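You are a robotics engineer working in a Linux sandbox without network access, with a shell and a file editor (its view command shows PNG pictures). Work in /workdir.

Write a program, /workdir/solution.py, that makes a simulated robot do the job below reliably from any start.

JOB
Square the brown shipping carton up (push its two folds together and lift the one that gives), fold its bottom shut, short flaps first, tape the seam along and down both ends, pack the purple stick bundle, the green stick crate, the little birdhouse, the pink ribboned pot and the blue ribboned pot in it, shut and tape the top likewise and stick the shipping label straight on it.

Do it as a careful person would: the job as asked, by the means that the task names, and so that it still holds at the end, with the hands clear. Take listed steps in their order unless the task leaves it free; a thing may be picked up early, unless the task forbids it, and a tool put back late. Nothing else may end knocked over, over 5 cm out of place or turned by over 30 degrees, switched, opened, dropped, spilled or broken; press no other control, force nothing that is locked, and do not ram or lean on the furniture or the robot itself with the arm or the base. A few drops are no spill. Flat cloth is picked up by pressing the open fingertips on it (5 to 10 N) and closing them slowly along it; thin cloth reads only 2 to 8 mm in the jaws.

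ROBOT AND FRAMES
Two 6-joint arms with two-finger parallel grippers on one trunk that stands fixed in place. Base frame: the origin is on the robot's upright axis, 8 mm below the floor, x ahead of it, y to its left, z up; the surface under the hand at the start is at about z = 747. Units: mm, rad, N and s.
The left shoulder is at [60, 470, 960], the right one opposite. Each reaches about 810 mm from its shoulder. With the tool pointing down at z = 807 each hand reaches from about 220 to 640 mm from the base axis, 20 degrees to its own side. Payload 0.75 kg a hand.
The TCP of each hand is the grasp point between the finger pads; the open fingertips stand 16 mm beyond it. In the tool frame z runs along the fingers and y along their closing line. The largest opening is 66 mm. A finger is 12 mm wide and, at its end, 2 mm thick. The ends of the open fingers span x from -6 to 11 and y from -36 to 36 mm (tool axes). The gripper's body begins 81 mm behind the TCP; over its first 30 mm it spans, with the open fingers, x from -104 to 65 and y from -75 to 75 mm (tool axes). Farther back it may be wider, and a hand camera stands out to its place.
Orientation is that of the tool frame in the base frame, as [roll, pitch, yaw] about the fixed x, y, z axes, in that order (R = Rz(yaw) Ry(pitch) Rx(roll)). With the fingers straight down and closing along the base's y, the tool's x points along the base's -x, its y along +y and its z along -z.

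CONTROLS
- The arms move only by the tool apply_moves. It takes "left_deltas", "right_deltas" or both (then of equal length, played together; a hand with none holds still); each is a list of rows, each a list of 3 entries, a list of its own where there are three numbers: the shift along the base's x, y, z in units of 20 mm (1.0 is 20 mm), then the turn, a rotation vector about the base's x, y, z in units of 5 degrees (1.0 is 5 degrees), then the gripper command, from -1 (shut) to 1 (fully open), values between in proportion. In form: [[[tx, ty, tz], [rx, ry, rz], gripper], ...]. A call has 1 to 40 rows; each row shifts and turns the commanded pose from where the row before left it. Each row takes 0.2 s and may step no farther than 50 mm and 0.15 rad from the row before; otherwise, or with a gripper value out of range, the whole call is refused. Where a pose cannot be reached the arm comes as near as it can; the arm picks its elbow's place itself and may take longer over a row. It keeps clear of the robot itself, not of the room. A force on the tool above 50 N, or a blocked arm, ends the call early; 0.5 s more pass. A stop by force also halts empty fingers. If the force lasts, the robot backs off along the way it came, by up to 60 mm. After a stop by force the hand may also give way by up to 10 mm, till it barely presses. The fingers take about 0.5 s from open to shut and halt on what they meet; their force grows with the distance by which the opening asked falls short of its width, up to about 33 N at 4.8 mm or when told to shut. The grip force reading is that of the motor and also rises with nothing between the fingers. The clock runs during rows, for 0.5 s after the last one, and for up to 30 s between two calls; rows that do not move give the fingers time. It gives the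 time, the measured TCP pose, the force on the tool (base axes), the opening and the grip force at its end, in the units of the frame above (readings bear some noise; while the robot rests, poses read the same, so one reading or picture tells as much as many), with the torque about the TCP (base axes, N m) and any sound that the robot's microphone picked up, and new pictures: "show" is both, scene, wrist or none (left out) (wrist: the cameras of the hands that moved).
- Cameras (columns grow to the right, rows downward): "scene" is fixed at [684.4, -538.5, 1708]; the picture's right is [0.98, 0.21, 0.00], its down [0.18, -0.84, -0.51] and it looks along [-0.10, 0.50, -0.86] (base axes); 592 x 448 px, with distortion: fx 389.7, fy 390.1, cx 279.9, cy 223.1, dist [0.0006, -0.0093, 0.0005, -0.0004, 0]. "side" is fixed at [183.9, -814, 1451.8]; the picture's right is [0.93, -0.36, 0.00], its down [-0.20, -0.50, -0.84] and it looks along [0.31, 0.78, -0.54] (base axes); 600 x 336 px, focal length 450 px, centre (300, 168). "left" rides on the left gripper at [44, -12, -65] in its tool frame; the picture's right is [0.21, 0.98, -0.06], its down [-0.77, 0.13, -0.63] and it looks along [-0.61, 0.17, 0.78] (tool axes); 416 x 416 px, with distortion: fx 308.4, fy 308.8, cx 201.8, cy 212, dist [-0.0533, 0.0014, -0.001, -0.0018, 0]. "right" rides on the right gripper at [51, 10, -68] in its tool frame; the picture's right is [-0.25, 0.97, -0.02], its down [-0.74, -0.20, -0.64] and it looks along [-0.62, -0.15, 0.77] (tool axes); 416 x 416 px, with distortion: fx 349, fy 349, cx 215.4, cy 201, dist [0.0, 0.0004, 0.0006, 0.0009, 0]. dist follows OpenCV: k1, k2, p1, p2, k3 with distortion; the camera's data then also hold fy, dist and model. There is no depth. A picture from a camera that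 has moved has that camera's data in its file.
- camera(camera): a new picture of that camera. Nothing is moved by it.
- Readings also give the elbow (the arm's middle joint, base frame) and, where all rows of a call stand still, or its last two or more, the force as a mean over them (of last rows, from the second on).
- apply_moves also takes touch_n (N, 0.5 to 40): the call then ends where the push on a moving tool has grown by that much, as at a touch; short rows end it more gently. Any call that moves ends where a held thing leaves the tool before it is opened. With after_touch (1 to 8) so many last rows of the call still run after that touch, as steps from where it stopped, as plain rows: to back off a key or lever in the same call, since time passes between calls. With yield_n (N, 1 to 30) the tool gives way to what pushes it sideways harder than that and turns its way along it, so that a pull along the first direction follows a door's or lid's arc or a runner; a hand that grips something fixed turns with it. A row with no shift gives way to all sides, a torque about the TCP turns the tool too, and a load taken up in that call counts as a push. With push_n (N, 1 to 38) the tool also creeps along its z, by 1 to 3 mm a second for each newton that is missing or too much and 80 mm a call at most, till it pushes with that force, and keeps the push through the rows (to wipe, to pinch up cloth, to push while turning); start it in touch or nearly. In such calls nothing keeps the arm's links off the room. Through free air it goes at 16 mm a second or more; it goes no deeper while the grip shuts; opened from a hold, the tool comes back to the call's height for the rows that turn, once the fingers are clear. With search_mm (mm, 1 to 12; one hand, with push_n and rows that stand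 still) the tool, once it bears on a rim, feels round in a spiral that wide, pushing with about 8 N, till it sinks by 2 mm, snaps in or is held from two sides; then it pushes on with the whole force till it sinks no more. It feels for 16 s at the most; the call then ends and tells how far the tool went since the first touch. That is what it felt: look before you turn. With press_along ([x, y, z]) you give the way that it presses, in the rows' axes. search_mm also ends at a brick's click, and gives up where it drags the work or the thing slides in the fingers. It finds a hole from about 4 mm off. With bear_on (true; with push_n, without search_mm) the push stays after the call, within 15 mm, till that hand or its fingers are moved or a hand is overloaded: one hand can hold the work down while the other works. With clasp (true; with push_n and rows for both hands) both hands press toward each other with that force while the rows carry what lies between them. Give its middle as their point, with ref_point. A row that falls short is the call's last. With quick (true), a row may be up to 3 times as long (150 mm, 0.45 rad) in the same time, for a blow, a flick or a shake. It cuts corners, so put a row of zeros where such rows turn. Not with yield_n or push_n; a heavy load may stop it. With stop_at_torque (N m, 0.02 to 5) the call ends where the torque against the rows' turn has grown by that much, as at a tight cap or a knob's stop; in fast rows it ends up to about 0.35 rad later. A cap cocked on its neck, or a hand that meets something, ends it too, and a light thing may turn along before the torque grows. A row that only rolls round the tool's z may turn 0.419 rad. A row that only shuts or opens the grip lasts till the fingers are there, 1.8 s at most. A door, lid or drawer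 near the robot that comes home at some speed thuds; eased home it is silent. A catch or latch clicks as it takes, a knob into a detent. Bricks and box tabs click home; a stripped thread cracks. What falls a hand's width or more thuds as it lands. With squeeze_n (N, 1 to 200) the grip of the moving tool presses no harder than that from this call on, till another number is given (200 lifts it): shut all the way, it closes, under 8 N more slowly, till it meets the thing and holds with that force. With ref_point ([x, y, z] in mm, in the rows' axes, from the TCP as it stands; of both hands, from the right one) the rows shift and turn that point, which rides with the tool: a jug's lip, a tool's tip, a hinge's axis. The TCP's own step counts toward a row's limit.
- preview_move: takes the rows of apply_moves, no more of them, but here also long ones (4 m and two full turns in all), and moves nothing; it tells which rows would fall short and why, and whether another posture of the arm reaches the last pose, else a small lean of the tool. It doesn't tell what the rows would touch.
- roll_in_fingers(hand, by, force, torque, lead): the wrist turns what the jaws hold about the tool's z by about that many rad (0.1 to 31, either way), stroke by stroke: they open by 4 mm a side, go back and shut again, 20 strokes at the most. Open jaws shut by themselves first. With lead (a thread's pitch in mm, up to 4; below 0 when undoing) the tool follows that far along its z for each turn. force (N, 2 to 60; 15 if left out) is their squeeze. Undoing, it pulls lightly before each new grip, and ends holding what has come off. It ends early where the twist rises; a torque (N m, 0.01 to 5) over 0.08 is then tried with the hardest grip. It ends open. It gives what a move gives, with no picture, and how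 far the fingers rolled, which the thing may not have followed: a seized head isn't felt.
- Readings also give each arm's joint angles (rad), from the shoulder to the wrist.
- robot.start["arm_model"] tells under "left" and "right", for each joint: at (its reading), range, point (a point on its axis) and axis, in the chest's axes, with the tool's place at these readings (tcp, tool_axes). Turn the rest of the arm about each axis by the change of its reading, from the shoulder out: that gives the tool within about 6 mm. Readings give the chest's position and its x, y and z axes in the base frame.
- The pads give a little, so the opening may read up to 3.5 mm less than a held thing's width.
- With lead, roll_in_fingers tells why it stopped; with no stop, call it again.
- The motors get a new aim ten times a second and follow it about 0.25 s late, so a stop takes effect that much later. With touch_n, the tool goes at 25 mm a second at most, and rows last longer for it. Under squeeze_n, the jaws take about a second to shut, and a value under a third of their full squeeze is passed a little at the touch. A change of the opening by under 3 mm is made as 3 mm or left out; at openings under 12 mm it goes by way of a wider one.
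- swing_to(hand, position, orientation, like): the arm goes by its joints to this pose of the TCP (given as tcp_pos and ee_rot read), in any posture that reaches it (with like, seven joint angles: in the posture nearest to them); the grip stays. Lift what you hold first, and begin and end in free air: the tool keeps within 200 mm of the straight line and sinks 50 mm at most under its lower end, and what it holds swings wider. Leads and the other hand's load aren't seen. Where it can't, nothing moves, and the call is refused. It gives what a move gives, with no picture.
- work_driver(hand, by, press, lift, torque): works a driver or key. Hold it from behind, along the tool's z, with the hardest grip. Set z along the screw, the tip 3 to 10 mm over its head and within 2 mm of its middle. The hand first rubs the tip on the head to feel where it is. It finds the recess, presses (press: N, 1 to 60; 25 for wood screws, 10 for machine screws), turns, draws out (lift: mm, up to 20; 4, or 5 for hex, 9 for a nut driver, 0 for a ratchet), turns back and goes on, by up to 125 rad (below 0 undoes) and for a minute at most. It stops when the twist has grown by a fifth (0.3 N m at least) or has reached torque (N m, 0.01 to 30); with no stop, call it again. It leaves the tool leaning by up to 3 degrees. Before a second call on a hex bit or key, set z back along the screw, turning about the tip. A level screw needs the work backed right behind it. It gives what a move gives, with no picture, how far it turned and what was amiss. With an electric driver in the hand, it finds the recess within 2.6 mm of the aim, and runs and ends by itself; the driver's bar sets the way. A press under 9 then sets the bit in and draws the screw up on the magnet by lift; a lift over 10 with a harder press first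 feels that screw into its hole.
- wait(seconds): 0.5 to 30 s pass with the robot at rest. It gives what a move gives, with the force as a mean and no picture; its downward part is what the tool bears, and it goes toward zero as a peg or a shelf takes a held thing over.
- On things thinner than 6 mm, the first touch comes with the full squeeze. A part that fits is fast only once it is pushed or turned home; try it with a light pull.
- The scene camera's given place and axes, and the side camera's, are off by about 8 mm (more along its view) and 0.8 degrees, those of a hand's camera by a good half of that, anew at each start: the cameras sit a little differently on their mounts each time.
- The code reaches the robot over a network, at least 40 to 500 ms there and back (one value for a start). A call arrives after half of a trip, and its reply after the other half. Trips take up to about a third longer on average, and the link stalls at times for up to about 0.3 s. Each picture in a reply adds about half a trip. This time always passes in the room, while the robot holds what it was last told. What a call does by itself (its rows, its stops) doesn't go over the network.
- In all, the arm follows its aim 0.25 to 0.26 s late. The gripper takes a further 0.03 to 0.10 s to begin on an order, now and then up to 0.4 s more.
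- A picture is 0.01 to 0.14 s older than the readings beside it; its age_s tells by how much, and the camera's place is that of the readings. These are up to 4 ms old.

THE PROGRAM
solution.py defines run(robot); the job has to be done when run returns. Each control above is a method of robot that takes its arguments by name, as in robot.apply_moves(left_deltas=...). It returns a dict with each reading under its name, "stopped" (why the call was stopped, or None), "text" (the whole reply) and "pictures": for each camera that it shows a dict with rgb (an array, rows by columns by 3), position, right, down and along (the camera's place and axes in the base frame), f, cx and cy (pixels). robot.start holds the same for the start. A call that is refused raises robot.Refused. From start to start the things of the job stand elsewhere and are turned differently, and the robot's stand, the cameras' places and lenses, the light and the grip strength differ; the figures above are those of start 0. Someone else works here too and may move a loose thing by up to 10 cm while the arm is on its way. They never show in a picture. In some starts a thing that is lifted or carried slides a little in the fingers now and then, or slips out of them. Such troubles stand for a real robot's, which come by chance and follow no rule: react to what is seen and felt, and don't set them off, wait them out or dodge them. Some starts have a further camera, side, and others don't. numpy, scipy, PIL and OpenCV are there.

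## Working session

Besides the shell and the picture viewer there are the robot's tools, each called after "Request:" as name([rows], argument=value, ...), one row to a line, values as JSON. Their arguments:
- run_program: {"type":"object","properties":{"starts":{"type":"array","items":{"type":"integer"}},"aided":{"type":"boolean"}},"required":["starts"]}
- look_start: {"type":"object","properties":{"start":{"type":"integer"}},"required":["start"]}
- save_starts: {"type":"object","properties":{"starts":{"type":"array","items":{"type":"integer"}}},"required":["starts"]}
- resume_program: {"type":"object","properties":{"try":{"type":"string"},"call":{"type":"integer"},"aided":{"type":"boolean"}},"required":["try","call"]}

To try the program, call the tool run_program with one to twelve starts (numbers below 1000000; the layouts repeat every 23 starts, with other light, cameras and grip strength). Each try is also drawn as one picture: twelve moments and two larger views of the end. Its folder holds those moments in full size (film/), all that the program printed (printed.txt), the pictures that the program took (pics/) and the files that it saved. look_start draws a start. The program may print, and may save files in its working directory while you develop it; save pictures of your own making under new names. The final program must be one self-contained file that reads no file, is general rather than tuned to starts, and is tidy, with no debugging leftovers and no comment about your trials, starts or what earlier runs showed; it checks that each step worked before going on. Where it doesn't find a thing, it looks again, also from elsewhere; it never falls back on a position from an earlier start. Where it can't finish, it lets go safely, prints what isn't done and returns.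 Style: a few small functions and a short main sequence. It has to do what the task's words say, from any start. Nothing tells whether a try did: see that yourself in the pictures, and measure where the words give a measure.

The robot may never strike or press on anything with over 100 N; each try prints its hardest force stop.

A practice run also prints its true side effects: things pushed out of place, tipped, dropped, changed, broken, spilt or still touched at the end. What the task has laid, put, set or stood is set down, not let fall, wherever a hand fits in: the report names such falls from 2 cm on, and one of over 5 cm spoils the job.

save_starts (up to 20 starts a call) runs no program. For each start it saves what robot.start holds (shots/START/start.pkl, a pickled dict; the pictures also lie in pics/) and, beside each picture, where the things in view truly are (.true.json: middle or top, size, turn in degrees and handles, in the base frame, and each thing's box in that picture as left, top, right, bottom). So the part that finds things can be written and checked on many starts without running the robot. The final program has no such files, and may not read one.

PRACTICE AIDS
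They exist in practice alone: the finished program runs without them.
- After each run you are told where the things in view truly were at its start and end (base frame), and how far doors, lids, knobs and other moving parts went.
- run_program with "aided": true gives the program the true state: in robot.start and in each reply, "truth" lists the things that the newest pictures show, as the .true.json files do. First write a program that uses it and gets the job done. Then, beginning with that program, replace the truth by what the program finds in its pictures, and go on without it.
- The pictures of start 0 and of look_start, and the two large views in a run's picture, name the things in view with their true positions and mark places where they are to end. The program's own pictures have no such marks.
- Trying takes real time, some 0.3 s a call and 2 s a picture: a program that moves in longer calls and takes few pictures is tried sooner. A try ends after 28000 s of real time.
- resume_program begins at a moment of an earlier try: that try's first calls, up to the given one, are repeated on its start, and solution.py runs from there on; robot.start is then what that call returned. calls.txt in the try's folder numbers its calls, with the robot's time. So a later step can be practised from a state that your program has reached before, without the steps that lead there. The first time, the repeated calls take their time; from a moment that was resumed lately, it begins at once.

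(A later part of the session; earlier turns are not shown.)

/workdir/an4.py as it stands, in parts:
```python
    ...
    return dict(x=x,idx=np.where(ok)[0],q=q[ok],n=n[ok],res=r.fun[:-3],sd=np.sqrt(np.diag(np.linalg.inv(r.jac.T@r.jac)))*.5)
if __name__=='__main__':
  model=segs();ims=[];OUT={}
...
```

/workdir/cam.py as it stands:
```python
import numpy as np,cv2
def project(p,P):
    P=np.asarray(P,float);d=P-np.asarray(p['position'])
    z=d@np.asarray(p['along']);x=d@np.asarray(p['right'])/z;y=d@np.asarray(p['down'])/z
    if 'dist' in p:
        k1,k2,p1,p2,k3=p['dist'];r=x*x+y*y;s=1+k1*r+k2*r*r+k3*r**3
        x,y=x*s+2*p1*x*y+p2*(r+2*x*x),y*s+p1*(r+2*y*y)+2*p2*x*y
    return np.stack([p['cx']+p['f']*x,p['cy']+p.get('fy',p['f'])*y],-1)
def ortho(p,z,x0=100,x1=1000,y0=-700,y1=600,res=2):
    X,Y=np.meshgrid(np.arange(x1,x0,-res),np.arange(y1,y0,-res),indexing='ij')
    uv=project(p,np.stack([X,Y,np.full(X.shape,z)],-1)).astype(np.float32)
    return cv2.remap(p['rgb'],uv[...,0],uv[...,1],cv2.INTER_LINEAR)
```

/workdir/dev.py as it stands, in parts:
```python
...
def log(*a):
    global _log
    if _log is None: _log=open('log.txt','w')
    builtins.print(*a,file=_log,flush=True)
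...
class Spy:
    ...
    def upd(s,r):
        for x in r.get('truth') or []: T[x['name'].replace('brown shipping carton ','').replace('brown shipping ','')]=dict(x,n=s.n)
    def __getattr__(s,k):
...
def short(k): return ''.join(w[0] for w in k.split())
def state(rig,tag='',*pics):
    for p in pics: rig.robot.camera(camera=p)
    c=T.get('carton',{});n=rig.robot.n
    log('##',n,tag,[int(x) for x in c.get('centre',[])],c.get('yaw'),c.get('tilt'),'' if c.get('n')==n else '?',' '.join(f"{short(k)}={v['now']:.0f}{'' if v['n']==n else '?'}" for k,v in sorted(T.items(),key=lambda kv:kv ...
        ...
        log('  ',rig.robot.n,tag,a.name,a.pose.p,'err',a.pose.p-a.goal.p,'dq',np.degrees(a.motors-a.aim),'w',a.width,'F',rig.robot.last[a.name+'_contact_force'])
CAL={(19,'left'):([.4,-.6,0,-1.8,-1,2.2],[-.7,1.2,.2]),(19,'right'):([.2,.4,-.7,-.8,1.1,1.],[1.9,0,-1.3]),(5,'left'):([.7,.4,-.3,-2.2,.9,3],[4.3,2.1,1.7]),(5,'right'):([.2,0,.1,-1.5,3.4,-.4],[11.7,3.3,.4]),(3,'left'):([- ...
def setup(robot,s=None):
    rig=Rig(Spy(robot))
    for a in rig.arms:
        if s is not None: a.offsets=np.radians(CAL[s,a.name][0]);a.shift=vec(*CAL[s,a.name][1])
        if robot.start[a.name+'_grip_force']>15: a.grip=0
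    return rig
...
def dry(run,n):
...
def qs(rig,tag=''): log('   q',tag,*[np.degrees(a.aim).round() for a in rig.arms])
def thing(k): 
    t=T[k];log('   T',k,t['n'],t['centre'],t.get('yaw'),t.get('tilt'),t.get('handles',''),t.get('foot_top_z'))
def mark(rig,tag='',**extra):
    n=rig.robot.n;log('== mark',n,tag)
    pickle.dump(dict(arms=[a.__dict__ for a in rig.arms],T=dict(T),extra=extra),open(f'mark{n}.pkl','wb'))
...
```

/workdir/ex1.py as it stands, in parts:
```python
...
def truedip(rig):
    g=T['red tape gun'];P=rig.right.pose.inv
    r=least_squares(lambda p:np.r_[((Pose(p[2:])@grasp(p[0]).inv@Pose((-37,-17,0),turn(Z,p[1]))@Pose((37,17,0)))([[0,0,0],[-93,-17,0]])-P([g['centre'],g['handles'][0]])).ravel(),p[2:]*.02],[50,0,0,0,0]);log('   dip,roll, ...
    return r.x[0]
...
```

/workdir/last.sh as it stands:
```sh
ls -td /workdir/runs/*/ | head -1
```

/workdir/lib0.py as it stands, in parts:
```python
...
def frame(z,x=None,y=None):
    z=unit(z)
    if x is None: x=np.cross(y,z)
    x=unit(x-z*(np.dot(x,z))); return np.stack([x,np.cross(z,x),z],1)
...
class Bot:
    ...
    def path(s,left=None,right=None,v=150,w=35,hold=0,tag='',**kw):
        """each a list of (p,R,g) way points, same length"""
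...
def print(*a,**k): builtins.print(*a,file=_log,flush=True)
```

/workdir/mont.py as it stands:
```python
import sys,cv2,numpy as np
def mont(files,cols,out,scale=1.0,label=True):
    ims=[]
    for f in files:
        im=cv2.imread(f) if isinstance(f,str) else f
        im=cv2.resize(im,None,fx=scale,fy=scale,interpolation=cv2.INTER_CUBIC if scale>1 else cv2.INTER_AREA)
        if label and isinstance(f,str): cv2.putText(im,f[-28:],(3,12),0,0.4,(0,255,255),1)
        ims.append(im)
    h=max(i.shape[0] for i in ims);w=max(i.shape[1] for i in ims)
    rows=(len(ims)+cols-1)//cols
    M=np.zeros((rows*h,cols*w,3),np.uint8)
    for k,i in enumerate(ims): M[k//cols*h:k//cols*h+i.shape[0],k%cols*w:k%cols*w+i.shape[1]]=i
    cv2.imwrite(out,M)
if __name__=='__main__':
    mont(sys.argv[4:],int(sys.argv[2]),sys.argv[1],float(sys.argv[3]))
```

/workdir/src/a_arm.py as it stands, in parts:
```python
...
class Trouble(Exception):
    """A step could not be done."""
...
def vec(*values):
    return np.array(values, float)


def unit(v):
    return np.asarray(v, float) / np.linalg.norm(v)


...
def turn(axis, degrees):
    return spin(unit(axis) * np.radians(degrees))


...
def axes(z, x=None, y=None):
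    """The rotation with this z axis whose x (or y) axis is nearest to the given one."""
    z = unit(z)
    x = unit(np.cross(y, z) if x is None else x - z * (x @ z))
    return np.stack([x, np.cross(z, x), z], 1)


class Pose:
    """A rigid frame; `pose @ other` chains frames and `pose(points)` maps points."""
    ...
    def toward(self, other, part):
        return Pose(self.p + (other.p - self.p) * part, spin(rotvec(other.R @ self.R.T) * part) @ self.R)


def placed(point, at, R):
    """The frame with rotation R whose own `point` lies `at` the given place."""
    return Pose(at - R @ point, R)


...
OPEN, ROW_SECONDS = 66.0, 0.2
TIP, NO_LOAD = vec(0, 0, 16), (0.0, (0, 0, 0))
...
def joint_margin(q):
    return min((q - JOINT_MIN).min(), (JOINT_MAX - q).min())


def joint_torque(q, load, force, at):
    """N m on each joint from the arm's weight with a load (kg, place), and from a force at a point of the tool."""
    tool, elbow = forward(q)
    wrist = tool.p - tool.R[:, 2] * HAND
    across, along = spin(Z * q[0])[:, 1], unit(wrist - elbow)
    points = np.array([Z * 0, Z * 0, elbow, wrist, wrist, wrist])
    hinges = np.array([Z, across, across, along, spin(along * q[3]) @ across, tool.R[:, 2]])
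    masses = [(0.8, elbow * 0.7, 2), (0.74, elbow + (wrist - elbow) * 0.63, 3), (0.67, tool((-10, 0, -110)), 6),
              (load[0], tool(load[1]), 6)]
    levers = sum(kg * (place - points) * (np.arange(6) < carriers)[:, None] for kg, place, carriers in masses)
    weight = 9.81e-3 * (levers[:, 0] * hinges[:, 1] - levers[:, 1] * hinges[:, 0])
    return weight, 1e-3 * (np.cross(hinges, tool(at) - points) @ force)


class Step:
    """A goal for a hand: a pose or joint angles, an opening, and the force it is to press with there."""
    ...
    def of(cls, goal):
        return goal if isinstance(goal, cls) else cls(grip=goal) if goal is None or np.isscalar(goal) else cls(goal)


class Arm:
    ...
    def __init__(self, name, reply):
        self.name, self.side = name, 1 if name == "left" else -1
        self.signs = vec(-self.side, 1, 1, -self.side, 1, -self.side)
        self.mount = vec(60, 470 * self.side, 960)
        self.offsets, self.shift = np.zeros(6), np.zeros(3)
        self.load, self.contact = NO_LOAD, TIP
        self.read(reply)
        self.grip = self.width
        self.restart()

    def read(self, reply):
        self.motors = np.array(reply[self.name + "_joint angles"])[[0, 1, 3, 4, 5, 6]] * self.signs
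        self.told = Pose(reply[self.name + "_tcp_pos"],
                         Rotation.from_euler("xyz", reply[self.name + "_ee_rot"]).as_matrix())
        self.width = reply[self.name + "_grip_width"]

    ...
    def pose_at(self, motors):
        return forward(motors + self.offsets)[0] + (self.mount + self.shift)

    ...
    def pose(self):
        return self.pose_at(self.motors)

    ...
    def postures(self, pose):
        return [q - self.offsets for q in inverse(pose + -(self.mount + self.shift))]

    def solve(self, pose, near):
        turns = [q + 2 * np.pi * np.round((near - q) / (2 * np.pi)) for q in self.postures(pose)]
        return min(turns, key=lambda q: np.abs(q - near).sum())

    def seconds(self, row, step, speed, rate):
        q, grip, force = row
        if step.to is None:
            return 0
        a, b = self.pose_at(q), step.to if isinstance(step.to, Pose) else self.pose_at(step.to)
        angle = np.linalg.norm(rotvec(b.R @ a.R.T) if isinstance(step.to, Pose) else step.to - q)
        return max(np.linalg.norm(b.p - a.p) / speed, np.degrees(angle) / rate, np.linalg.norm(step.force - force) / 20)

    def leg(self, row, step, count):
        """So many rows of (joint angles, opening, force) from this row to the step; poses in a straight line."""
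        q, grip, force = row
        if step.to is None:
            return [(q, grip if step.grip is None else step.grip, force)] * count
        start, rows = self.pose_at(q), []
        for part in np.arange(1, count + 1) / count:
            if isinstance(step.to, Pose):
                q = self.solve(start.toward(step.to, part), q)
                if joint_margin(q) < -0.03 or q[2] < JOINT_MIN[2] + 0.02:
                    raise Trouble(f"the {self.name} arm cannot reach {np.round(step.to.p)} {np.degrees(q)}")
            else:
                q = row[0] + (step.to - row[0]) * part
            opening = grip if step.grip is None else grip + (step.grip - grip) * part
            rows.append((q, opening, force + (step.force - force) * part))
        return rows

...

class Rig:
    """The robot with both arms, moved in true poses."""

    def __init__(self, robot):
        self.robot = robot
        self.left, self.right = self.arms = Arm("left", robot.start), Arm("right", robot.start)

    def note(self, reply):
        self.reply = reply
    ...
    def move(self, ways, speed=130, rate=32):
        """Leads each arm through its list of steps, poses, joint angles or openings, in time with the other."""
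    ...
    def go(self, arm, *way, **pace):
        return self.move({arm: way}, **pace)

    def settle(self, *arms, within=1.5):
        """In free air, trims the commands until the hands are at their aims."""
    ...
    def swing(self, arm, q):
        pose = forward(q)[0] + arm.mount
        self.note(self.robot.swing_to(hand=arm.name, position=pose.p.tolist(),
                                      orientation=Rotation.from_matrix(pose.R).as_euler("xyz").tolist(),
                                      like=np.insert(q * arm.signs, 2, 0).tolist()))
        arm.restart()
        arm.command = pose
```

View /workdir/tmp/m.png

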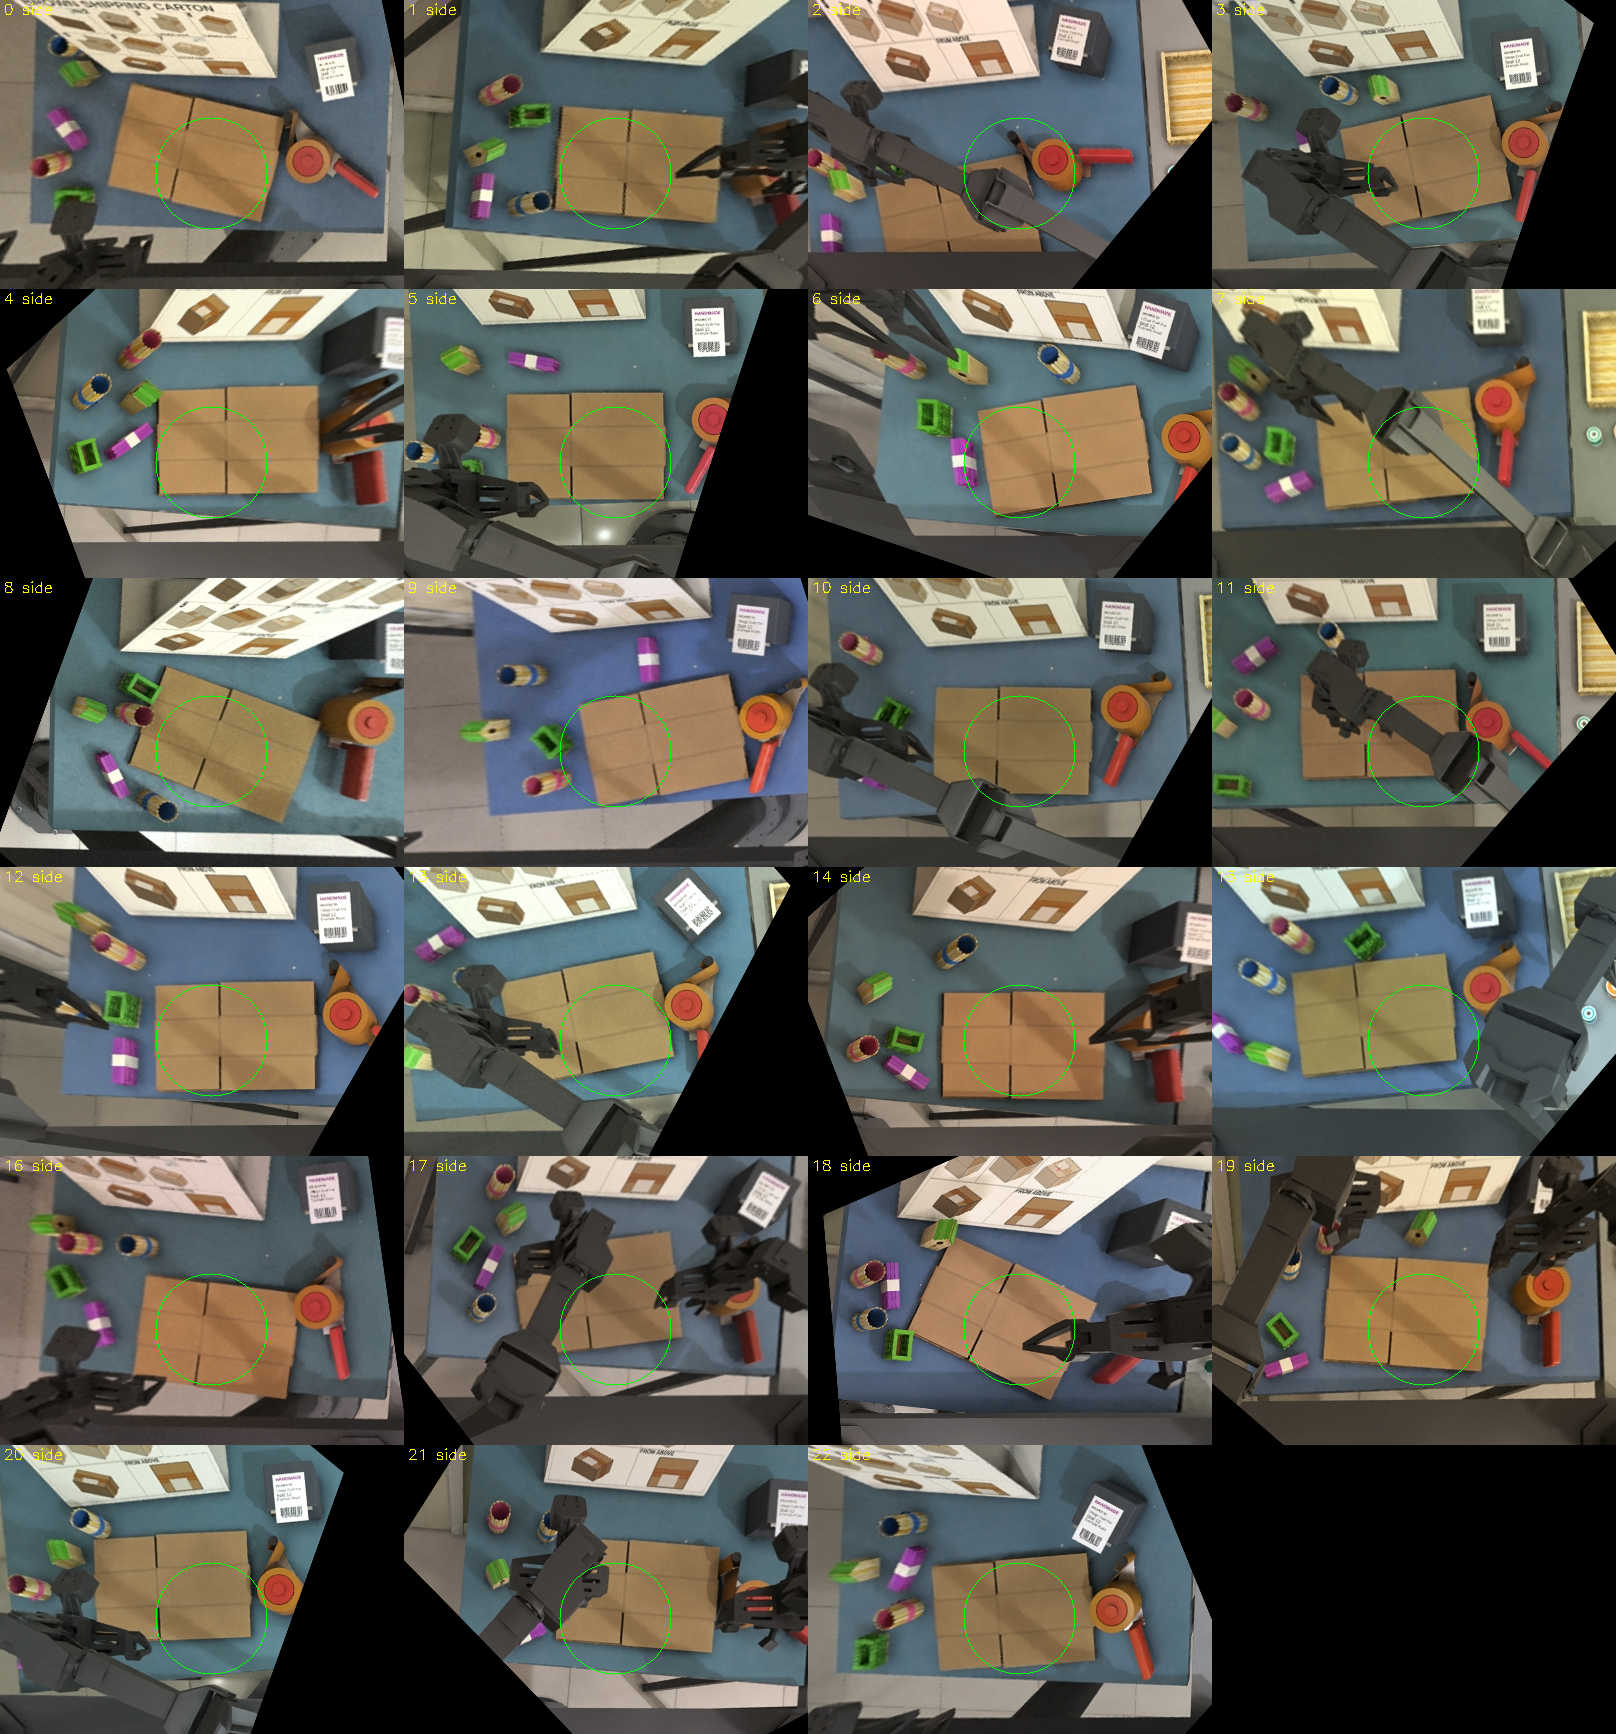

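```bash
cd /workdir && cat > src/b_shapes.py <<'E'


# ---------------------------------------------------------------- shapes

DOWN = axes(-Z, -X)
CARD, HALF_WIDTH, HALF_LENGTH, RIM, FLAP_END = 3.5, 86.7, 121.7, 47.0, 136.0
LID = RIM + 1.5 * CARD
BACK, LEFT, FRONT, RIGHT = range(4)


class Block:
    """A box about the origin of a frame, its upright edges rounded by some radius."""

    def __init__(self, pose, size, radius=0):
        self.pose, self.half, self.radius = pose, np.array(size, float) / 2, radius

    def distance(self, points):
        d = np.abs((points - self.pose.p) @ self.pose.R) - self.half
        flat = d[..., :2] + self.radius
        flat = np.linalg.norm(np.maximum(flat, 0), axis=-1) + np.minimum(flat.max(-1), 0) - self.radius
        return np.hypot(np.maximum(flat, 0), np.maximum(d[..., 2], 0)) + np.minimum(np.maximum(flat, d[..., 2]), 0)


def clearance(points, blocks):
    return min((block.distance(points).min() for block in blocks), default=np.inf)


def grid(xs, ys, zs):
    return np.stack(np.meshgrid(xs, ys, zs, indexing="ij"), -1).reshape(-1, 3).astype(float)


def hand_points(opening):
    """Points on the fingers, their rail, both cameras and the wrist, in the tool frame."""
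    parts = [grid((-18, 22), np.linspace(-76, 76, 7), (-81, -103)), grid((50, 65), (-18, 18), (-75, -95)),
             grid((-60, -85, -110), (-25, 0, 25), (-102, -143)), grid((-35, 0, 35), (-35, 0, 35), (-130, -165, -200))]
    for z in (16, 6, -6, -20, -34, -48, -65):
        half, thick = np.interp(z, (-48, 16), (27, 6)), np.interp(z, (-48, 16), (26, 3))
        parts += [grid((-half, 0, half), side * (opening / 2 + vec(0, thick)), (z,)) for side in (1, -1)]
    return np.vstack(parts)


class Carton:
    """The tube about its middle: x to the back wall, y to the left one, z to the upper flaps.

    Shear and flap angles are in degrees; a flap counts inward from the plane of its wall."""

    def __init__(self, pose, shear=0, upper=(0, 0, 0, 0), lower=(0, 0, 0, 0)):
        self.pose, self.shear, self.upper, self.lower = pose, shear, np.array(upper, float), np.array(lower, float)

    def but(self, **changes):
        return Carton(**{**vars(self), **changes})

    def wall(self, side):
        """The middle of a wall, with x pointing out of the carton."""
        skew, R = turn(Z, -self.shear), turn(Z, 90 * side)
        if side in (BACK, FRONT):
            return self.pose @ Pose(skew @ R @ X * HALF_WIDTH, R)
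        return self.pose @ Pose(R @ X * HALF_LENGTH, skew @ R)

    def flap(self, side, angle, end=1):
        """The middle of a flap's hinge, with z along the flap and x out of its outer face."""
        height = RIM + CARD * (side in (BACK, FRONT))
        return self.wall(side) @ Pose(Z * height * end, turn(X, 90 - 90 * end) @ turn(Y, -angle))

    def panels(self):
        blocks = []
        for side in range(4):
            width, hinge = (170, RIM) if side in (LEFT, RIGHT) else (240, RIM + CARD)
            blocks.append(Block(self.wall(side), (CARD, width, 2 * hinge)))
            for end, angles in ((1, self.upper), (-1, self.lower)):
                middle = self.flap(side, angles[side], end) @ Pose(Z * (FLAP_END - hinge) / 2)
                blocks.append(Block(middle, (CARD, width - 6, FLAP_END - hinge)))
        return blocks
E
cat > an12.py <<'E'
from dev import *
import json
def truth(s):
    T={}
    for f in glob.glob(f'/workdir/shots/{s}/pics/*.true.json'):
        d=json.load(open(f))
        for t in (d if isinstance(d,list) else d['things']): T[t['name'].replace('brown shipping carton ','').replace('brown shipping ','')]=t
    return T
def blocks(T):
    out={}
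    for k,t in T.items():
        if k.split()[-1] in('bundle','crate','birdhouse','pot'): out[k]=Block(Pose(t['centre'],turn(Z,t['yaw'])),t['size'],24 if 'pot' in k else 0)
    if 'red tape gun' in T:
        g=T['red tape gun'];G=Pose(g['centre'],turn(Z,g['yaw']))
        out['roll']=Block(G@Pose((30,7,0)),(110,110,56),55);out['handle']=Block(G@Pose((-93,-17,0)),(120,24,34));out['nose']=Block(G@Pose((112,-33,0),turn(Z,-32)),(92,36,56),12)
    return out
if __name__=='__main__':
  for s in range(23):
    T=truth(s);c=T['carton'];F=Pose((*c['centre'][:2],c['foot_top_z'][0]),turn(Z,c['yaw']+90));b=list(blocks(T).values())
    l=[clearance((F@placed(TIP,vec(a,128,1),turn(X,-8)@DOWN))(hand_points(0)),b) for a in(-38,0,38)]
    r=[clearance((F@placed(vec(0,-33,16),vec(a,-296,3),turn(X,16)@DOWN))(hand_points(66)),b) for a in(-38,0,38)]
    g=T.get('red tape gun',{});lb=T.get('shipping label',{})
    print(s,len(b),F.p,round(F.yaw),'L',np.round(l),'R',np.round(r),'gun',g.get('centre'),g.get('yaw'),'label',lb.get('centre'),lb.get('yaw'),{k[:5]:t['tilt'] for k,t in T.items() if t.get('tilt')})
E
python3 an12.py | sed 's/\.0//g'
```

```text
Traceback (most recent call last):
  File "/workdir/an12.py", line 19, in <module>
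    T=truth(s);c=T['carton'];F=Pose((*c['centre'][:2],c['foot_top_z'][0]),turn(Z,c['yaw']+90));b=list(blocks(T).values())
                 ~^^^^^^^^^^
KeyError: 'carton'
```

```bash
cd /workdir && cat an8.py | head -40; python3 -c "
from an12 import *
for s in range(23): print(s,[short(k) for k in truth(s)])"
```

```text
import sys,pickle,json,glob,numpy as np,cv2
from cam import *
from mont import mont
ims=[]
for n in range(23):
    s=pickle.load(open(f'shots/{n}/start.pkl','rb'));T={}
    for f in glob.glob(f'shots/{n}/pics/*.true.json'):
        d=json.load(open(f))
        for x in (d if isinstance(d,list) else d['things']): T[x['name'].replace('brown shipping carton ','').replace('brown shipping ','')]=x
    if 'carton' not in T:
        w=T['left wall'] if 'left wall' in T else T['back wall'];a=-np.array(w['axis']);yaw=np.degrees(np.arctan2(a[1],a[0]));b=np.array([-a[1],a[0],0])
        ctr=np.array(w['centre'])+(-35*b-[0,0,9] if 'left wall' in T else 170*b-[0,0,12]);T['carton']=dict(centre=ctr.round().tolist(),yaw=round(yaw)-90,foot_top_z=[ctr[2]])
    c=T['carton'];zt=c['foot_top_z'][0];res=3.4
    im=ortho(s['pictures']['scene'],zt,80,880,-600,560,res)[...,::-1].copy()
    px=lambda P:np.stack([(560-P[:,1])/res,(880-P[:,0])/res],1).round().astype(np.int32)
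    def box(ctr,yaw,x0,x1,y0,y1,col):
        a=np.radians(yaw);R=np.array([[np.cos(a),-np.sin(a)],[np.sin(a),np.cos(a)]])
        cv2.polylines(im,[px(np.array([[x0,y0],[x1,y0],[x1,y1],[x0,y1]])@R.T+ctr[:2])],True,col,1)
    box(c['centre'],c['yaw']+90,-136,136,-291,121,(255,255,255))
    for k,t in T.items():
        if any(w in k for w in('stick','pot','birdh','gun','label')) and 'size' in t: w,h=t['size'][:2];box(t['centre'],t['yaw'],-w/2,w/2,-h/2,h/2,(0,255,255))
    for x in(200,400,600): cv2.circle(im,tuple(px(np.array([[x,0]]))[0]),2,(0,0,255),-1)
    cv2.putText(im,f"{n} {c['centre'][:2]} {c['yaw']+90}",(3,12),0,.4,(0,0,255),1);ims.append(im)
mont(ims,5,'tmp/m.png')
0 ['psb', 'i', 'gsc', 'lb', 'prp', 'brp', 'sl', 'bbf', 'rbf', 'bw', 'lbf', 'fbf', 'rw', 'lw', 'btf', 'ftf']
1 ['c', 'psb', 'i', 'gsc', 'lb', 'prp', 'brp', 'sl', 'bbf', 'bw', 'fbf', 'lbf', 'lw', 'btf', 'ftf', 'ltf']
2 ['psb', 'i', 'gsc', 'lb', 'prp', 'brp', 'sl', 'bw', 'bbf', 'rbf', 'btf', 'rtf', 'lw', 'lbf', 'ftf', 'ltf']
3 ['c', 'psb', 'i', 'gsc', 'lb', 'prp', 'brp', 'sl', 'bbf', 'fbf', 'bw', 'lbf', 'rbf', 'lw', 'btf', 'ftf']
4 ['c', 'psb', 'i', 'gsc', 'lb', 'prp', 'brp', 'sl', 'fbf', 'lbf', 'bbf', 'lw', 'bw', 'ltf', 'ftf', 'btf']
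5 ['c', 'psb', 'i', 'gsc', 'lb', 'prp', 'brp', 'sl', 'bbf', 'rbf', 'bw', 'rw', 'lbf', 'fbf', 'lw', 'btf']
6 ['c', 'psb', 'i', 'gsc', 'lb', 'prp', 'brp', 'sl', 'lw', 'lbf', 'bw', 'bbf', 'rw', 'ltf', 'rbf', 'btf']
7 ['c', 'psb', 'i', 'gsc', 'lb', 'prp', 'brp', 'sl', 'bbf', 'fbf', 'bw', 'lbf', 'lw', 'btf', 'ftf', 'ltf']
8 ['c', 'psb', 'i', 'gsc', 'lb', 'prp', 'brp', 'sl', 'bbf', 'lbf', 'rbf', 'fbf', 'bw', 'rw', 'lw', 'btf']
9 ['c', 'psb', 'i', 'gsc', 'lb', 'prp', 'brp', 'sl', 'osr', 'lbf', 'lw', 'tsr', 'rp', 'fbf', 'ltf', 'ftf']
10 ['c', 'psb', 'i', 'gsc', 'lb', 'prp', 'brp', 'sl', 'lbf', 'lw', 'bbf', 'fbf', 'rbf', 'bw', 'ltf', 'rw']
11 ['c', 'psb', 'i', 'gsc', 'lb', 'prp', 'brp', 'sl', 'bbf', 'bw', 'fbf', 'lbf', 'btf', 'rtg', 'lw', 'ftf']
12 ['c', 'psb', 'i', 'gsc', 'lb', 'prp', 'brp', 'sl', 'fbf', 'lbf', 'bbf', 'lw', 'bw', 'rbf', 'rw', 'ftf']
13 ['c', 'psb', 'i', 'gsc', 'lb', 'prp', 'brp', 'sl', 'bbf', 'rbf', 'fbf', 'bw', 'lbf', 'lw', 'btf', 'rtf']
14 ['c', 'psb', 'i', 'gsc', 'lb', 'prp', 'brp', 'sl', 'bbf', 'bw', 'fbf', 'lbf', 'lw', 'btf', 'ftf', 'ltf']
15 ['c', 'psb', 'i', 'gsc', 'lb', 'prp', 'brp', 'sl', 'rp', 'osr', 'tsr', 'lbf', 'lw', 'fbf', 'st', 'ltf']
16 ['c', 'psb', 'i', 'gsc', 'lb', 'prp', 'brp', 'sl', 'bw', 'bbf', 'rw', 'rbf', 'btf', 'fbf', 'lw', 'lbf']
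17 ['c', 'psb', 'i', 'gsc', 'lb', 'prp', 'brp', 'sl', 'bbf', 'bw', 'fbf', 'lbf', 'lw', 'btf', 'ftf', 'ltf']
18 ['c', 'psb', 'i', 'gsc', 'lb', 'prp', 'brp', 'sl', 'bw', 'bbf', 'btf', 'fbf', 'lw', 'lbf', 'ftf', 'ltf']
19 ['c', 'psb', 'i', 'gsc', 'lb', 'prp', 'brp', 'sl', 'bw', 'bbf', 'btf', 'rtg', 'fbf', 'ftf', 'lw', 'lbf']
20 ['c', 'psb', 'i', 'gsc', 'lb', 'prp', 'brp', 'sl', 'bbf', 'rbf', 'fbf', 'bw', 'lbf', 'rw', 'lw', 'btf']
21 ['c', 'psb', 'i', 'gsc', 'lb', 'prp', 'brp', 'sl', 'bbf', 'bw', 'fbf', 'lbf', 'lw', 'btf', 'rtg', 'ltf']
22 ['c', 'psb', 'i', 'gsc', 'lb', 'prp', 'brp', 'sl', 'bbf', 'bw', 'rbf', 'fbf', 'lbf', 'lw', 'btf', 'rtf']
```

```bash
cd /workdir && python3 - <<'E'
import re
s=open('src/a_arm.py').read()
s=s.replace('''def joint_torque(''','''def slack(q):
    """How far the joints are from their limits and the arm from being stretched out."""
    return min(joint_margin(q) - 0.04, q[2] - 0.52)


def joint_torque(''')
s=s.replace('''    def seconds(self, row''','''    def posture(self, way):
        """The least slack along a way, and the joint angles to begin it with."""
        poses = [step.to for step in map(Step.of, way) if step.to is not None]
        options = []
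        for first in self.postures(poses[0]):
            q, least = first, slack(first)
            for a, b in zip(poses, poses[1:]):
                count = int(np.linalg.norm(a.R - b.R) / 0.3 + np.linalg.norm(a.p - b.p) / 60) + 1
                for part in np.arange(1, count + 1) / count:
                    q, before = self.solve(a.toward(b, part) if part < 1 else b, q), q
                    least = min(least, slack(q), 1.5 - abs(q[3] - before[3]))
            options.append((min(least, 0.25) - 0.01 * abs(first[3]), first))
        return max(options, key=lambda option: option[0])

    def seconds(self, row''')
s=s.replace(' {np.degrees(q)}")','")')
i=s.index('class Rig:')
open('src/a_arm.py','w').write(s[:i].rstrip()+'\n')
rig=s[i:]
rig=rig.replace('''        self.robot = robot
''','''        self.robot, self.room = robot, {}
''')
rig+='''
    def blocks(self, *without):
        return [block for name, blocks in self.room.items() if name not in without for block in blocks]

    def route(self, arm, q):
        """A posture between the arm's present one and q, raised until the way by it is clear."""
        points = np.vstack([hand_points(arm.grip), arm.cargo])
        options = []
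        for lift in (0, 0.15, 0.3, 0.5, 0.7, 0.9):
            vias = [arm.aim + (q - arm.aim) * part - vec(0, lift, 0, 0, 0, 0) for part in (0.2, 0.8)]
            way = np.vstack([np.linspace(a, b, n)[1:] for a, b, n in zip([arm.aim] + vias, vias + [q], (4, 9, 4))])
            room = clearance(np.vstack([arm.pose_at(k)(points) for k in way[1:-2]]), self.blocks())
            options.append((min(room, 35) - lift, vias))
        return max(options, key=lambda option: option[0])[1] + [q]

    def travel(self, ways):
        """Takes the arms through free air to the first steps of their ways, in postures that suit the rest."""
        goals = {}
        for arm, way in ways.items():
            room, goals[arm] = arm.posture(way)
            if room < -0.12:
                raise Trouble(f"the {arm.name} arm cannot reach its work")
        routes = {arm: [Step(k, Step.of(ways[arm][0]).grip) for k in self.route(arm, q)] for arm, q in goals.items()}
        if self.move(routes, speed=220, rate=55):
            raise Trouble("an arm met something on its way")
        for arm, q in goals.items():
            if np.abs(arm.motors - q).max() > 0.5:
                self.swing(arm, q)
                self.go(arm, q)
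        self.settle(*ways)
'''
open('src/c_rig.py','w').write('\n\n# ---------------------------------------------------------------- moving\n\n'+rig)
s=open('src/a_arm.py').read()
s=s.replace("self.load, self.contact = NO_LOAD, TIP","self.load, self.contact, self.cargo = NO_LOAD, TIP, TIP")
open('src/a_arm.py','w').write(s)
E
cat > src/f_fold.py <<'E'


# ---------------------------------------------------------------- squaring and turning the carton

def pad(side, opening=OPEN):
    """The end of one finger's pad, in the tool frame."""
    return TIP + Y * side * opening / 2


def leaning(side, degrees):
    return turn(X, -side * degrees) @ DOWN


def by_arm(rig, pairs):
    return dict(zip(rig.arms, zip(*pairs)))


def squeeze(flat, spots, slide, opened, tipped, left_lean, right_lean, force, gap=0, lift=0):
    """Steps for both hands that push the carton's two folds together while it is opened by so many degrees."""
    long, short = turn(X, tipped) @ Y, turn(X, 180 + tipped - opened) @ Y
    foot = Y * (slide * (1 - np.cos(np.radians(min(opened, 75)))) / 0.74 - 120)
    a, c = foot + 241 * long + X * spots[0], foot + 171 * short + X * spots[1]
    push = flat.R @ unit(a - c) * force
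    a, c = a + vec(0, 3 + gap, 1.5 + lift), c + vec(0, -gap, -3.5 - min(opened, 40) / 8 + lift)
    return (Step(flat @ placed(TIP, a, leaning(1, left_lean)), 0, -push),
            Step(flat @ placed(pad(-1), c, leaning(-1, right_lean)), OPEN, push))


SQUARING = [(2, 0, 10, 17, 6), (5, 0, 10, 17, 11), (9, 0, 10, 17, 13), (14, 0, 10, 17, 13), (22, 0, 12, 17, 12),
            (40, 0, 18, 17, 10), (60, 1, 28, 19, 9), (75, 6, 34, 24, 8), (90, 14, 40, 31, 8), (107, 25, 46, 40, 8),
            (125, 35, 52, 50, 8), (107, 20, 45, 36, 6), (90, 5, 38, 24, 4), (80, 0, 32, 20, 2), (65, 0, 26, 17, 0)]


def square_up(rig, flat, spots, slide):
    def hands(*rows):
        return by_arm(rig, [squeeze(flat, spots, slide, *row) for row in rows])

    ready, done = (*SQUARING[0][:4], 0, 7), SQUARING[-1]
    rig.travel(hands((*ready, 90), ready, *SQUARING))
    rig.move(hands((*ready, 20)), speed=60)
    rig.settle(*rig.arms)
    rig.move(hands(ready), speed=30)
    rig.settle(*rig.arms, within=0.8)
    for row in SQUARING:
        rig.move(hands(row), speed=50);probe(rig,row)
    rig.move(hands((*done, 8, 10), (*done, 25, 100)), speed=80)


def clasp(arm, axle, pitch, force=0, gap=0, spread=34):
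    """A step that sets both fingertips of a hand on an end wall, where the frame's y axis pierces it."""
    at = Y * arm.side * (HALF_LENGTH + CARD / 2 + gap)
    R = turn(X, arm.side * pitch) @ axes(-arm.side * Y, -Z)
    return Step(axle @ placed(TIP - X * 6 * np.sign(pitch), at + Z * 6 * np.sign(pitch), R), spread,
                -arm.side * axle.R[:, 1] * force)


def tumble(rig, start, end, roll, pitches, height):
    """Clasps the carton between the hands and rolls it about the axle between them from one frame to the other."""
    def hands(*rows):
        return {arm: [clasp(arm, *row) for row in rows] for arm in rig.arms}

    first, last = (Pose((*frame.p[:2], height), frame.R) for frame in (start, end))
    level = last @ Pose(R=turn(Y, -roll))
    carry = [(first.toward(level, part) @ Pose(R=turn(Y, roll * part)), 0, 9) for part in np.linspace(0, 1, 10)]
    carry = [(first, pitches[0], 9), *carry, (last, pitches[1], 9), (end + Z * 12, pitches[1], 9)]
    rig.travel(hands((start + Z * 90, pitches[0], 0, 45), *carry, (end, pitches[1], 0, 25)))
    rig.move(hands((start, pitches[0], 0, 18)))
    rig.settle(*rig.arms)
    rig.move(hands((start, pitches[0]), (start, pitches[0], 9)), speed=30);probe(rig,'clasp')
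    for row in carry:
        rig.move(hands(row), speed=80, rate=25);probe(rig,'carry')
    rig.move(hands((end + -Z * 2, pitches[1], 9), (end, pitches[1]), (end, pitches[1], 0, 25)), speed=30)
    rig.move(hands((end + Z * 80, pitches[1], 0, 45)))
E
cat >> dev.py <<'E'
PROBE=['side']
def probe(rig,tag=''):
    if isinstance(rig.robot._r,FakeRobot): return qs(rig,tag)
    if PROBE:
        state(rig,tag,*PROBE);log('      err',*[(a.pose.p-a.goal.p).round() for a in rig.arms],[a.width for a in rig.arms])
def true_room(rig,zt):
    rig.room['table']=[Block(Pose((500,0,zt-50)),(2000,2000,100))];rig.room['stand']=[Block(Pose((0,0,735)),(360,1400,200))]
    for k,t in T.items():
        if k.split()[-1] in('bundle','crate','birdhouse','pot'): rig.room[k]=[Block(Pose(t['centre'],turn(Z,t['yaw'])),t['size'],24 if 'pot' in k else 0)]
def true_box(rig,guess,flipped=False,lying=False):
    """the carton from the truth"""
    if isinstance(rig.robot._r,FakeRobot): b=guess
    else:
        rig.robot.camera(camera='scene');rig.robot.camera(camera='side');n=rig.robot.n
        names=['back wall','left wall','carton','right wall'];fl=['back','left','front','right']
        if flipped: names[0],names[2]=names[2],names[0];fl[0],fl[2]=fl[2],fl[0]
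        w=max((k for k in names if k!='carton' and k in T),key=lambda k:T[k]['n']);sh=(T[w]['now']-90)*(1 if w=='back wall' else -1)*(-1 if flipped else 1)
        ang=lambda e:[T.get(f'{f} {e} flap',{}).get('now',0) for f in fl]
        up,lo=(ang('top'),ang('bottom')) if flipped else (ang('bottom'),ang('top'))
        mk=lambda p:Carton(Pose(guess.pose.p+vec(p[0],p[1],0),turn(Z,p[2])@guess.pose.R),sh,up,lo)
        def res(p):
            b=mk(p);r=[b.wall(i).p-T[k]['centre'] for i,k in enumerate(names) if k in T and T[k]['n']>=n-1]
            for e,nm in((1,'top' if flipped else 'bottom'),(-1,'bottom' if flipped else 'top')):
                r+=[b.flap(i,0,e).p-T[k]['pivot'] for i,k in enumerate(f'{f} {nm} flap' for f in fl) if k in T and T[k]['n']>=n-1]
            return np.ravel(r)
        r=least_squares(res,[0.1,0.1,0.1]);b=mk(r.x);log('   box moved',r.x,'res',np.abs(r.fun).max().round(1),'yaw',round(b.pose.yaw),b.pose.p,'shear',round(sh),b.upper)
    rig.room['carton']=b.panels();return b
E
cat > solution.py <<'E'
import sys; sys.path.insert(0,'/workdir')
from dev import *
def run(robot):
    rig=setup(robot,19);L,R=rig.arms;c=T['carton'];zt=c['foot_top_z'][0];F=Pose((*c['centre'][:2],zt),turn(Z,c['yaw']+90));true_room(rig,zt)
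    square_up(rig,F,(0,0),-85);state(rig,'free','side');mark(rig)
    b=true_box(rig,Carton(F@Pose((0,-100,87),turn(Y,-90)),12))
    goal=Pose((405,-20,zt+136),turn(Z,15))
    A=Pose((0,0,25),turn(Y,90))
    tumble(rig,b.pose@A,goal@A,90,(30,0),zt+260);b=true_box(rig,Carton(goal));mark(rig,b=b,zt=zt)
if __name__=='__main__': dry(run,19)
E
grep -h "tip offsets" runs/02[01]*/log.txt; python3 solution.py | cut -c1-150 | tail -42
```

```text
tip offsets 5.5397268699520055 -0.3470523030690629
   q (2, 0, 10, 17, 6) [-31.  38.  97. -12.  43. -18.] [ 34.  32. 108.  26.  31.  18.]
   q (5, 0, 10, 17, 11) [-32.  38.  97. -12.  43. -18.] [ 34.  31. 108.  25.  32.  19.]
   q (9, 0, 10, 17, 13) [-32.  39.  97. -12.  43. -19.] [ 34.  29. 107.  24.  34.  20.]
   q (14, 0, 10, 17, 13) [-32.  39.  96. -12.  43. -19.] [ 34.  27. 107.  23.  36.  22.]
   q (22, 0, 12, 17, 12) [-32.  39.  97. -15.  42. -16.] [ 35.  25. 106.  21.  39.  24.]
   q (40, 0, 18, 17, 10) [-31.  39.  97. -24.  40.  -8.] [ 36.  21. 103.  18.  46.  29.]
   q (60, 1, 28, 19, 9) [-31.  41.  97. -41.  39.   6.] [36. 18. 99. 19. 50. 30.]
   q (75, 6, 34, 24, 8) [-32.  40.  96. -49.  41.  10.] [ 34.  15. 102.  25.  49.  25.]
   q (90, 14, 40, 31, 8) [-30.  36.  98. -56.  44.  16.] [ 33.  15. 103.  34.  46.  18.]
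   q (107, 25, 46, 40, 8) [-30.  33.  98. -61.  48.  17.] [ 32.  15. 106.  48.  43.   5.]
   q (125, 35, 52, 50, 8) [-31.  31.  97. -66.  51.  18.] [ 31.  16. 108.  67.  41. -11.]
   q (107, 20, 45, 36, 6) [-30.  35.  99. -62.  47.  20.] [ 35.  17. 101.  40.  44.  15.]
   q (90, 5, 38, 24, 4) [-30.  41.  98. -57.  42.  19.] [39. 20. 93. 22. 52. 32.]
   q (80, 0, 32, 20, 2) [-32.  43.  95. -48.  39.  10.] [39. 19. 93. 18. 54. 35.]
   q (65, 0, 26, 17, 0) [-33.  42.  95. -38.  39.   1.] [38. 19. 96. 16. 54. 34.]
## 20 free [426, 81, 737] -95.0 0 ? bbf=0? fbf=0? lbf=0? btf=0? ftf=0? bw=178? lw=2?
== mark 20 
   q clasp [-26.  36. 108. -85.  55. 134.] [  25.   28.  125.  102.   49. -149.]
   q carry [-26.  15. 102. -67.  61. 103.] [  25.    3.  118.   75.   50. -107.]
   q carry [ -23.   25.  110. -101.   79.  134.] [  21.   15.  127.  112.   73. -146.]
   q carry [ -23.   24.  113. -103.   77.  126.] [  20.   17.  124.  109.   75. -134.]
   q carry [ -24.   23.  116. -106.   76.  118.] [  19.   19.  121.  106.   76. -122.]
   q carry [ -25.   21.  118. -108.   74.  109.] [  18.   20.  118.  103.   78. -110.]
   q carry [ -26.   20.  120. -111.   72.  101.] [ 17.  22. 115. 101.  80. -98.]
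   q carry [ -27.   19.  123. -115.   71.   93.] [ 17.  24. 111.  99.  81. -87.]
   q carry [ -28.   17.  125. -118.   69.   85.] [ 16.  26. 108.  96.  83. -75.]
   q carry [ -30.   16.  127. -122.   68.   77.] [ 16.  28. 104.  95.  85. -63.]
   q carry [ -31.   15.  129. -125.   67.   69.] [ 16.  30. 100.  93.  86. -51.]
   q carry [ -33.   14.  130. -130.   65.   62.] [ 16.  32.  96.  91.  88. -39.]
   q carry [ -33.   14.  130. -130.   65.   62.] [ 16.  32.  96.  91.  88. -39.]
   q carry [ -33.   31.  130. -134.   76.   74.] [ 16.  43.  96.  91.  88. -50.]
== mark 38 
```

```bash
cd /workdir && sed -i "s/\[-.7,1.2,.2\]/[-.7,1.2,-4.3]/; s/\[1.9,0,-1.3\]/[1.9,0,-1.0]/" dev.py && cat > show.sh <<'E'
d=${D:-$(sh last.sh)}; sed 's/[bflr][bt]f=-\?0?\? //g; s/ dq \[[^]]*\]//; s/\. / /g; s/\.\]/]/g; s/  */ /g' $d/log.txt | tr '\n' '@' | sed 's/@ err/ err/g' | tr '@' '\n' | cut -c1-190; cp $d/film.png tmp/m.png
E
```

```text
(no output)
```

Request:
run_program(starts=[19], aided=true)

```text
start 19: the program ran to its end; ended at 76 s after 88 calls; force stops 1, the hardest at 50 N; side effects: none; picture: runs/041_start19/film.png
truly, at the start (base frame, mm): brown shipping carton middle [426.0, 81.0, 737.0], turned -95.0 degrees; purple stick bundle middle [285.0, 307.0, 747.0], turned -72.0 degrees; brown shipping carton inside top [381.0, 85.0, 824.0], turned -95.0 degrees; green stick crate middle [371.0, 316.0, 751.0], turned -141.0 degrees; little birdhouse middle [620.0, -34.0, 766.0], turned -118.0 degrees; pink ribboned pot middle [599.0, 199.0, 766.0], turned 133.0 degrees; blue ribboned pot middle [535.0, 296.0, 766.0], turned -168.0 degrees; shipping label middle [673.0, -326.0, 811.0], turned -99.0 degrees; brown shipping carton back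 wall middle [411.0, -88.0, 747.0], turned to 178.0 degrees (shut 90.0, open 0.0); brown shipping carton back bottom flap middle [318.0, -80.0, 747.0], turned to 0.0 degrees (shut 90.0, open 0.0); brown shipping carton back top flap middle [505.0, -96.0, 747.0], turned to 0.0 degrees (shut 90.0, open 0.0); red tape gun middle [426.0, -342.0, 764.0], turned 0.0 degrees; brown shipping carton front bottom flap middle [332.0, 89.0, 737.0], turned to 0.0 degrees (shut 90.0, open 0.0); brown shipping carton front top flap middle [519.0, 74.0, 737.0], turned to 0.0 degrees (shut 90.0, open 0.0); brown shipping carton left wall middle [428.0, 116.0, 744.0], turned to 2.0 degrees (shut 90.0, open 0.0); brown shipping carton left bottom flap middle [339.0, 124.0, 744.0], turned to 0.0 degrees (shut 90.0, open 0.0)
truly, at the end (base frame, mm): brown shipping carton middle [452.0, 82.0, 737.0], turned -98.0 degrees; purple stick bundle middle [285.0, 307.0, 747.0], turned -72.0 degrees; brown shipping carton inside top [408.0, 87.0, 824.0], turned -98.0 degrees; green stick crate middle [371.0, 316.0, 751.0], turned -141.0 degrees; little birdhouse middle [620.0, -34.0, 766.0], turned -118.0 degrees; pink ribboned pot middle [600.0, 204.0, 766.0], turned 135.0 degrees; blue ribboned pot middle [535.0, 296.0, 766.0], turned -168.0 degrees; shipping label middle [673.0, -326.0, 811.0], turned -99.0 degrees; brown shipping carton left bottom flap middle [367.0, 128.0, 745.0], turned to -1.0 degrees (shut 90.0, open 0.0); brown shipping carton front bottom flap middle [359.0, 94.0, 738.0], turned to 0.5 degrees (shut 90.0, open 0.0); brown shipping carton back wall middle [429.0, -87.0, 747.0], turned to 178.0 degrees (shut 90.0, open 0.0); red tape gun middle [426.0, -342.0, 764.0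], turned 0.0 degrees; brown shipping carton left wall middle [457.0, 116.0, 744.0], turned to 2.0 degrees (shut 90.0, open 0.0); brown shipping carton back top flap middle [522.0, -99.0, 747.0], turned to 0.5 degrees (shut 90.0, open 0.0); brown shipping carton back bottom flap middle [336.0, -74.0, 747.0], turned to 0.2 degrees (shut 90.0, open 0.0); brown shipping carton left top flap middle [546.0, 104.0, 744.0], turned to 0.3 degrees (shut 90.0, open 0.0)
truly, parts that move: brown shipping carton back wall turns from 90 (shut) to 0 (open) degrees: 178 at the start, 177.9 to 178 on the way, 178 at the end; brown shipping carton back bottom flap turns from 90 (shut) to 0 (open) degrees: 0 at the start, 0 to 0.2 on the way, 0.2 at the end; brown shipping carton back top flap turns from 90 (shut) to 0 (open) degrees: 0 at the start, 0 to 0.6 on the way, 0.5 at the end; brown shipping carton front bottom flap turns from 90 (shut) to 0 (open) degrees: 0 at the start, 0 to 0.5 on the way, 0.5 at the end; brown shipping carton front top flap turns from 90 (shut) to 0 (open) degrees: 0 at the start, -0.1 to 0.3 on the way, -0 at the end; brown shipping carton left wall turns from 90 (shut) to 0 (open) degrees: 2 at the start, 2 to 2.1 on the way, 2 at the end; brown shipping carton left bottom flap turns from 90 (shut) to 0 (open) degrees: 0 at the start, -1 to 0 on the way, -1 at the end; brown shipping carton left top flap turns from 90 (shut) to 0 (open) degrees: 0 at the start, 0 to 0.5 on the way, 0.3 at the end
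```

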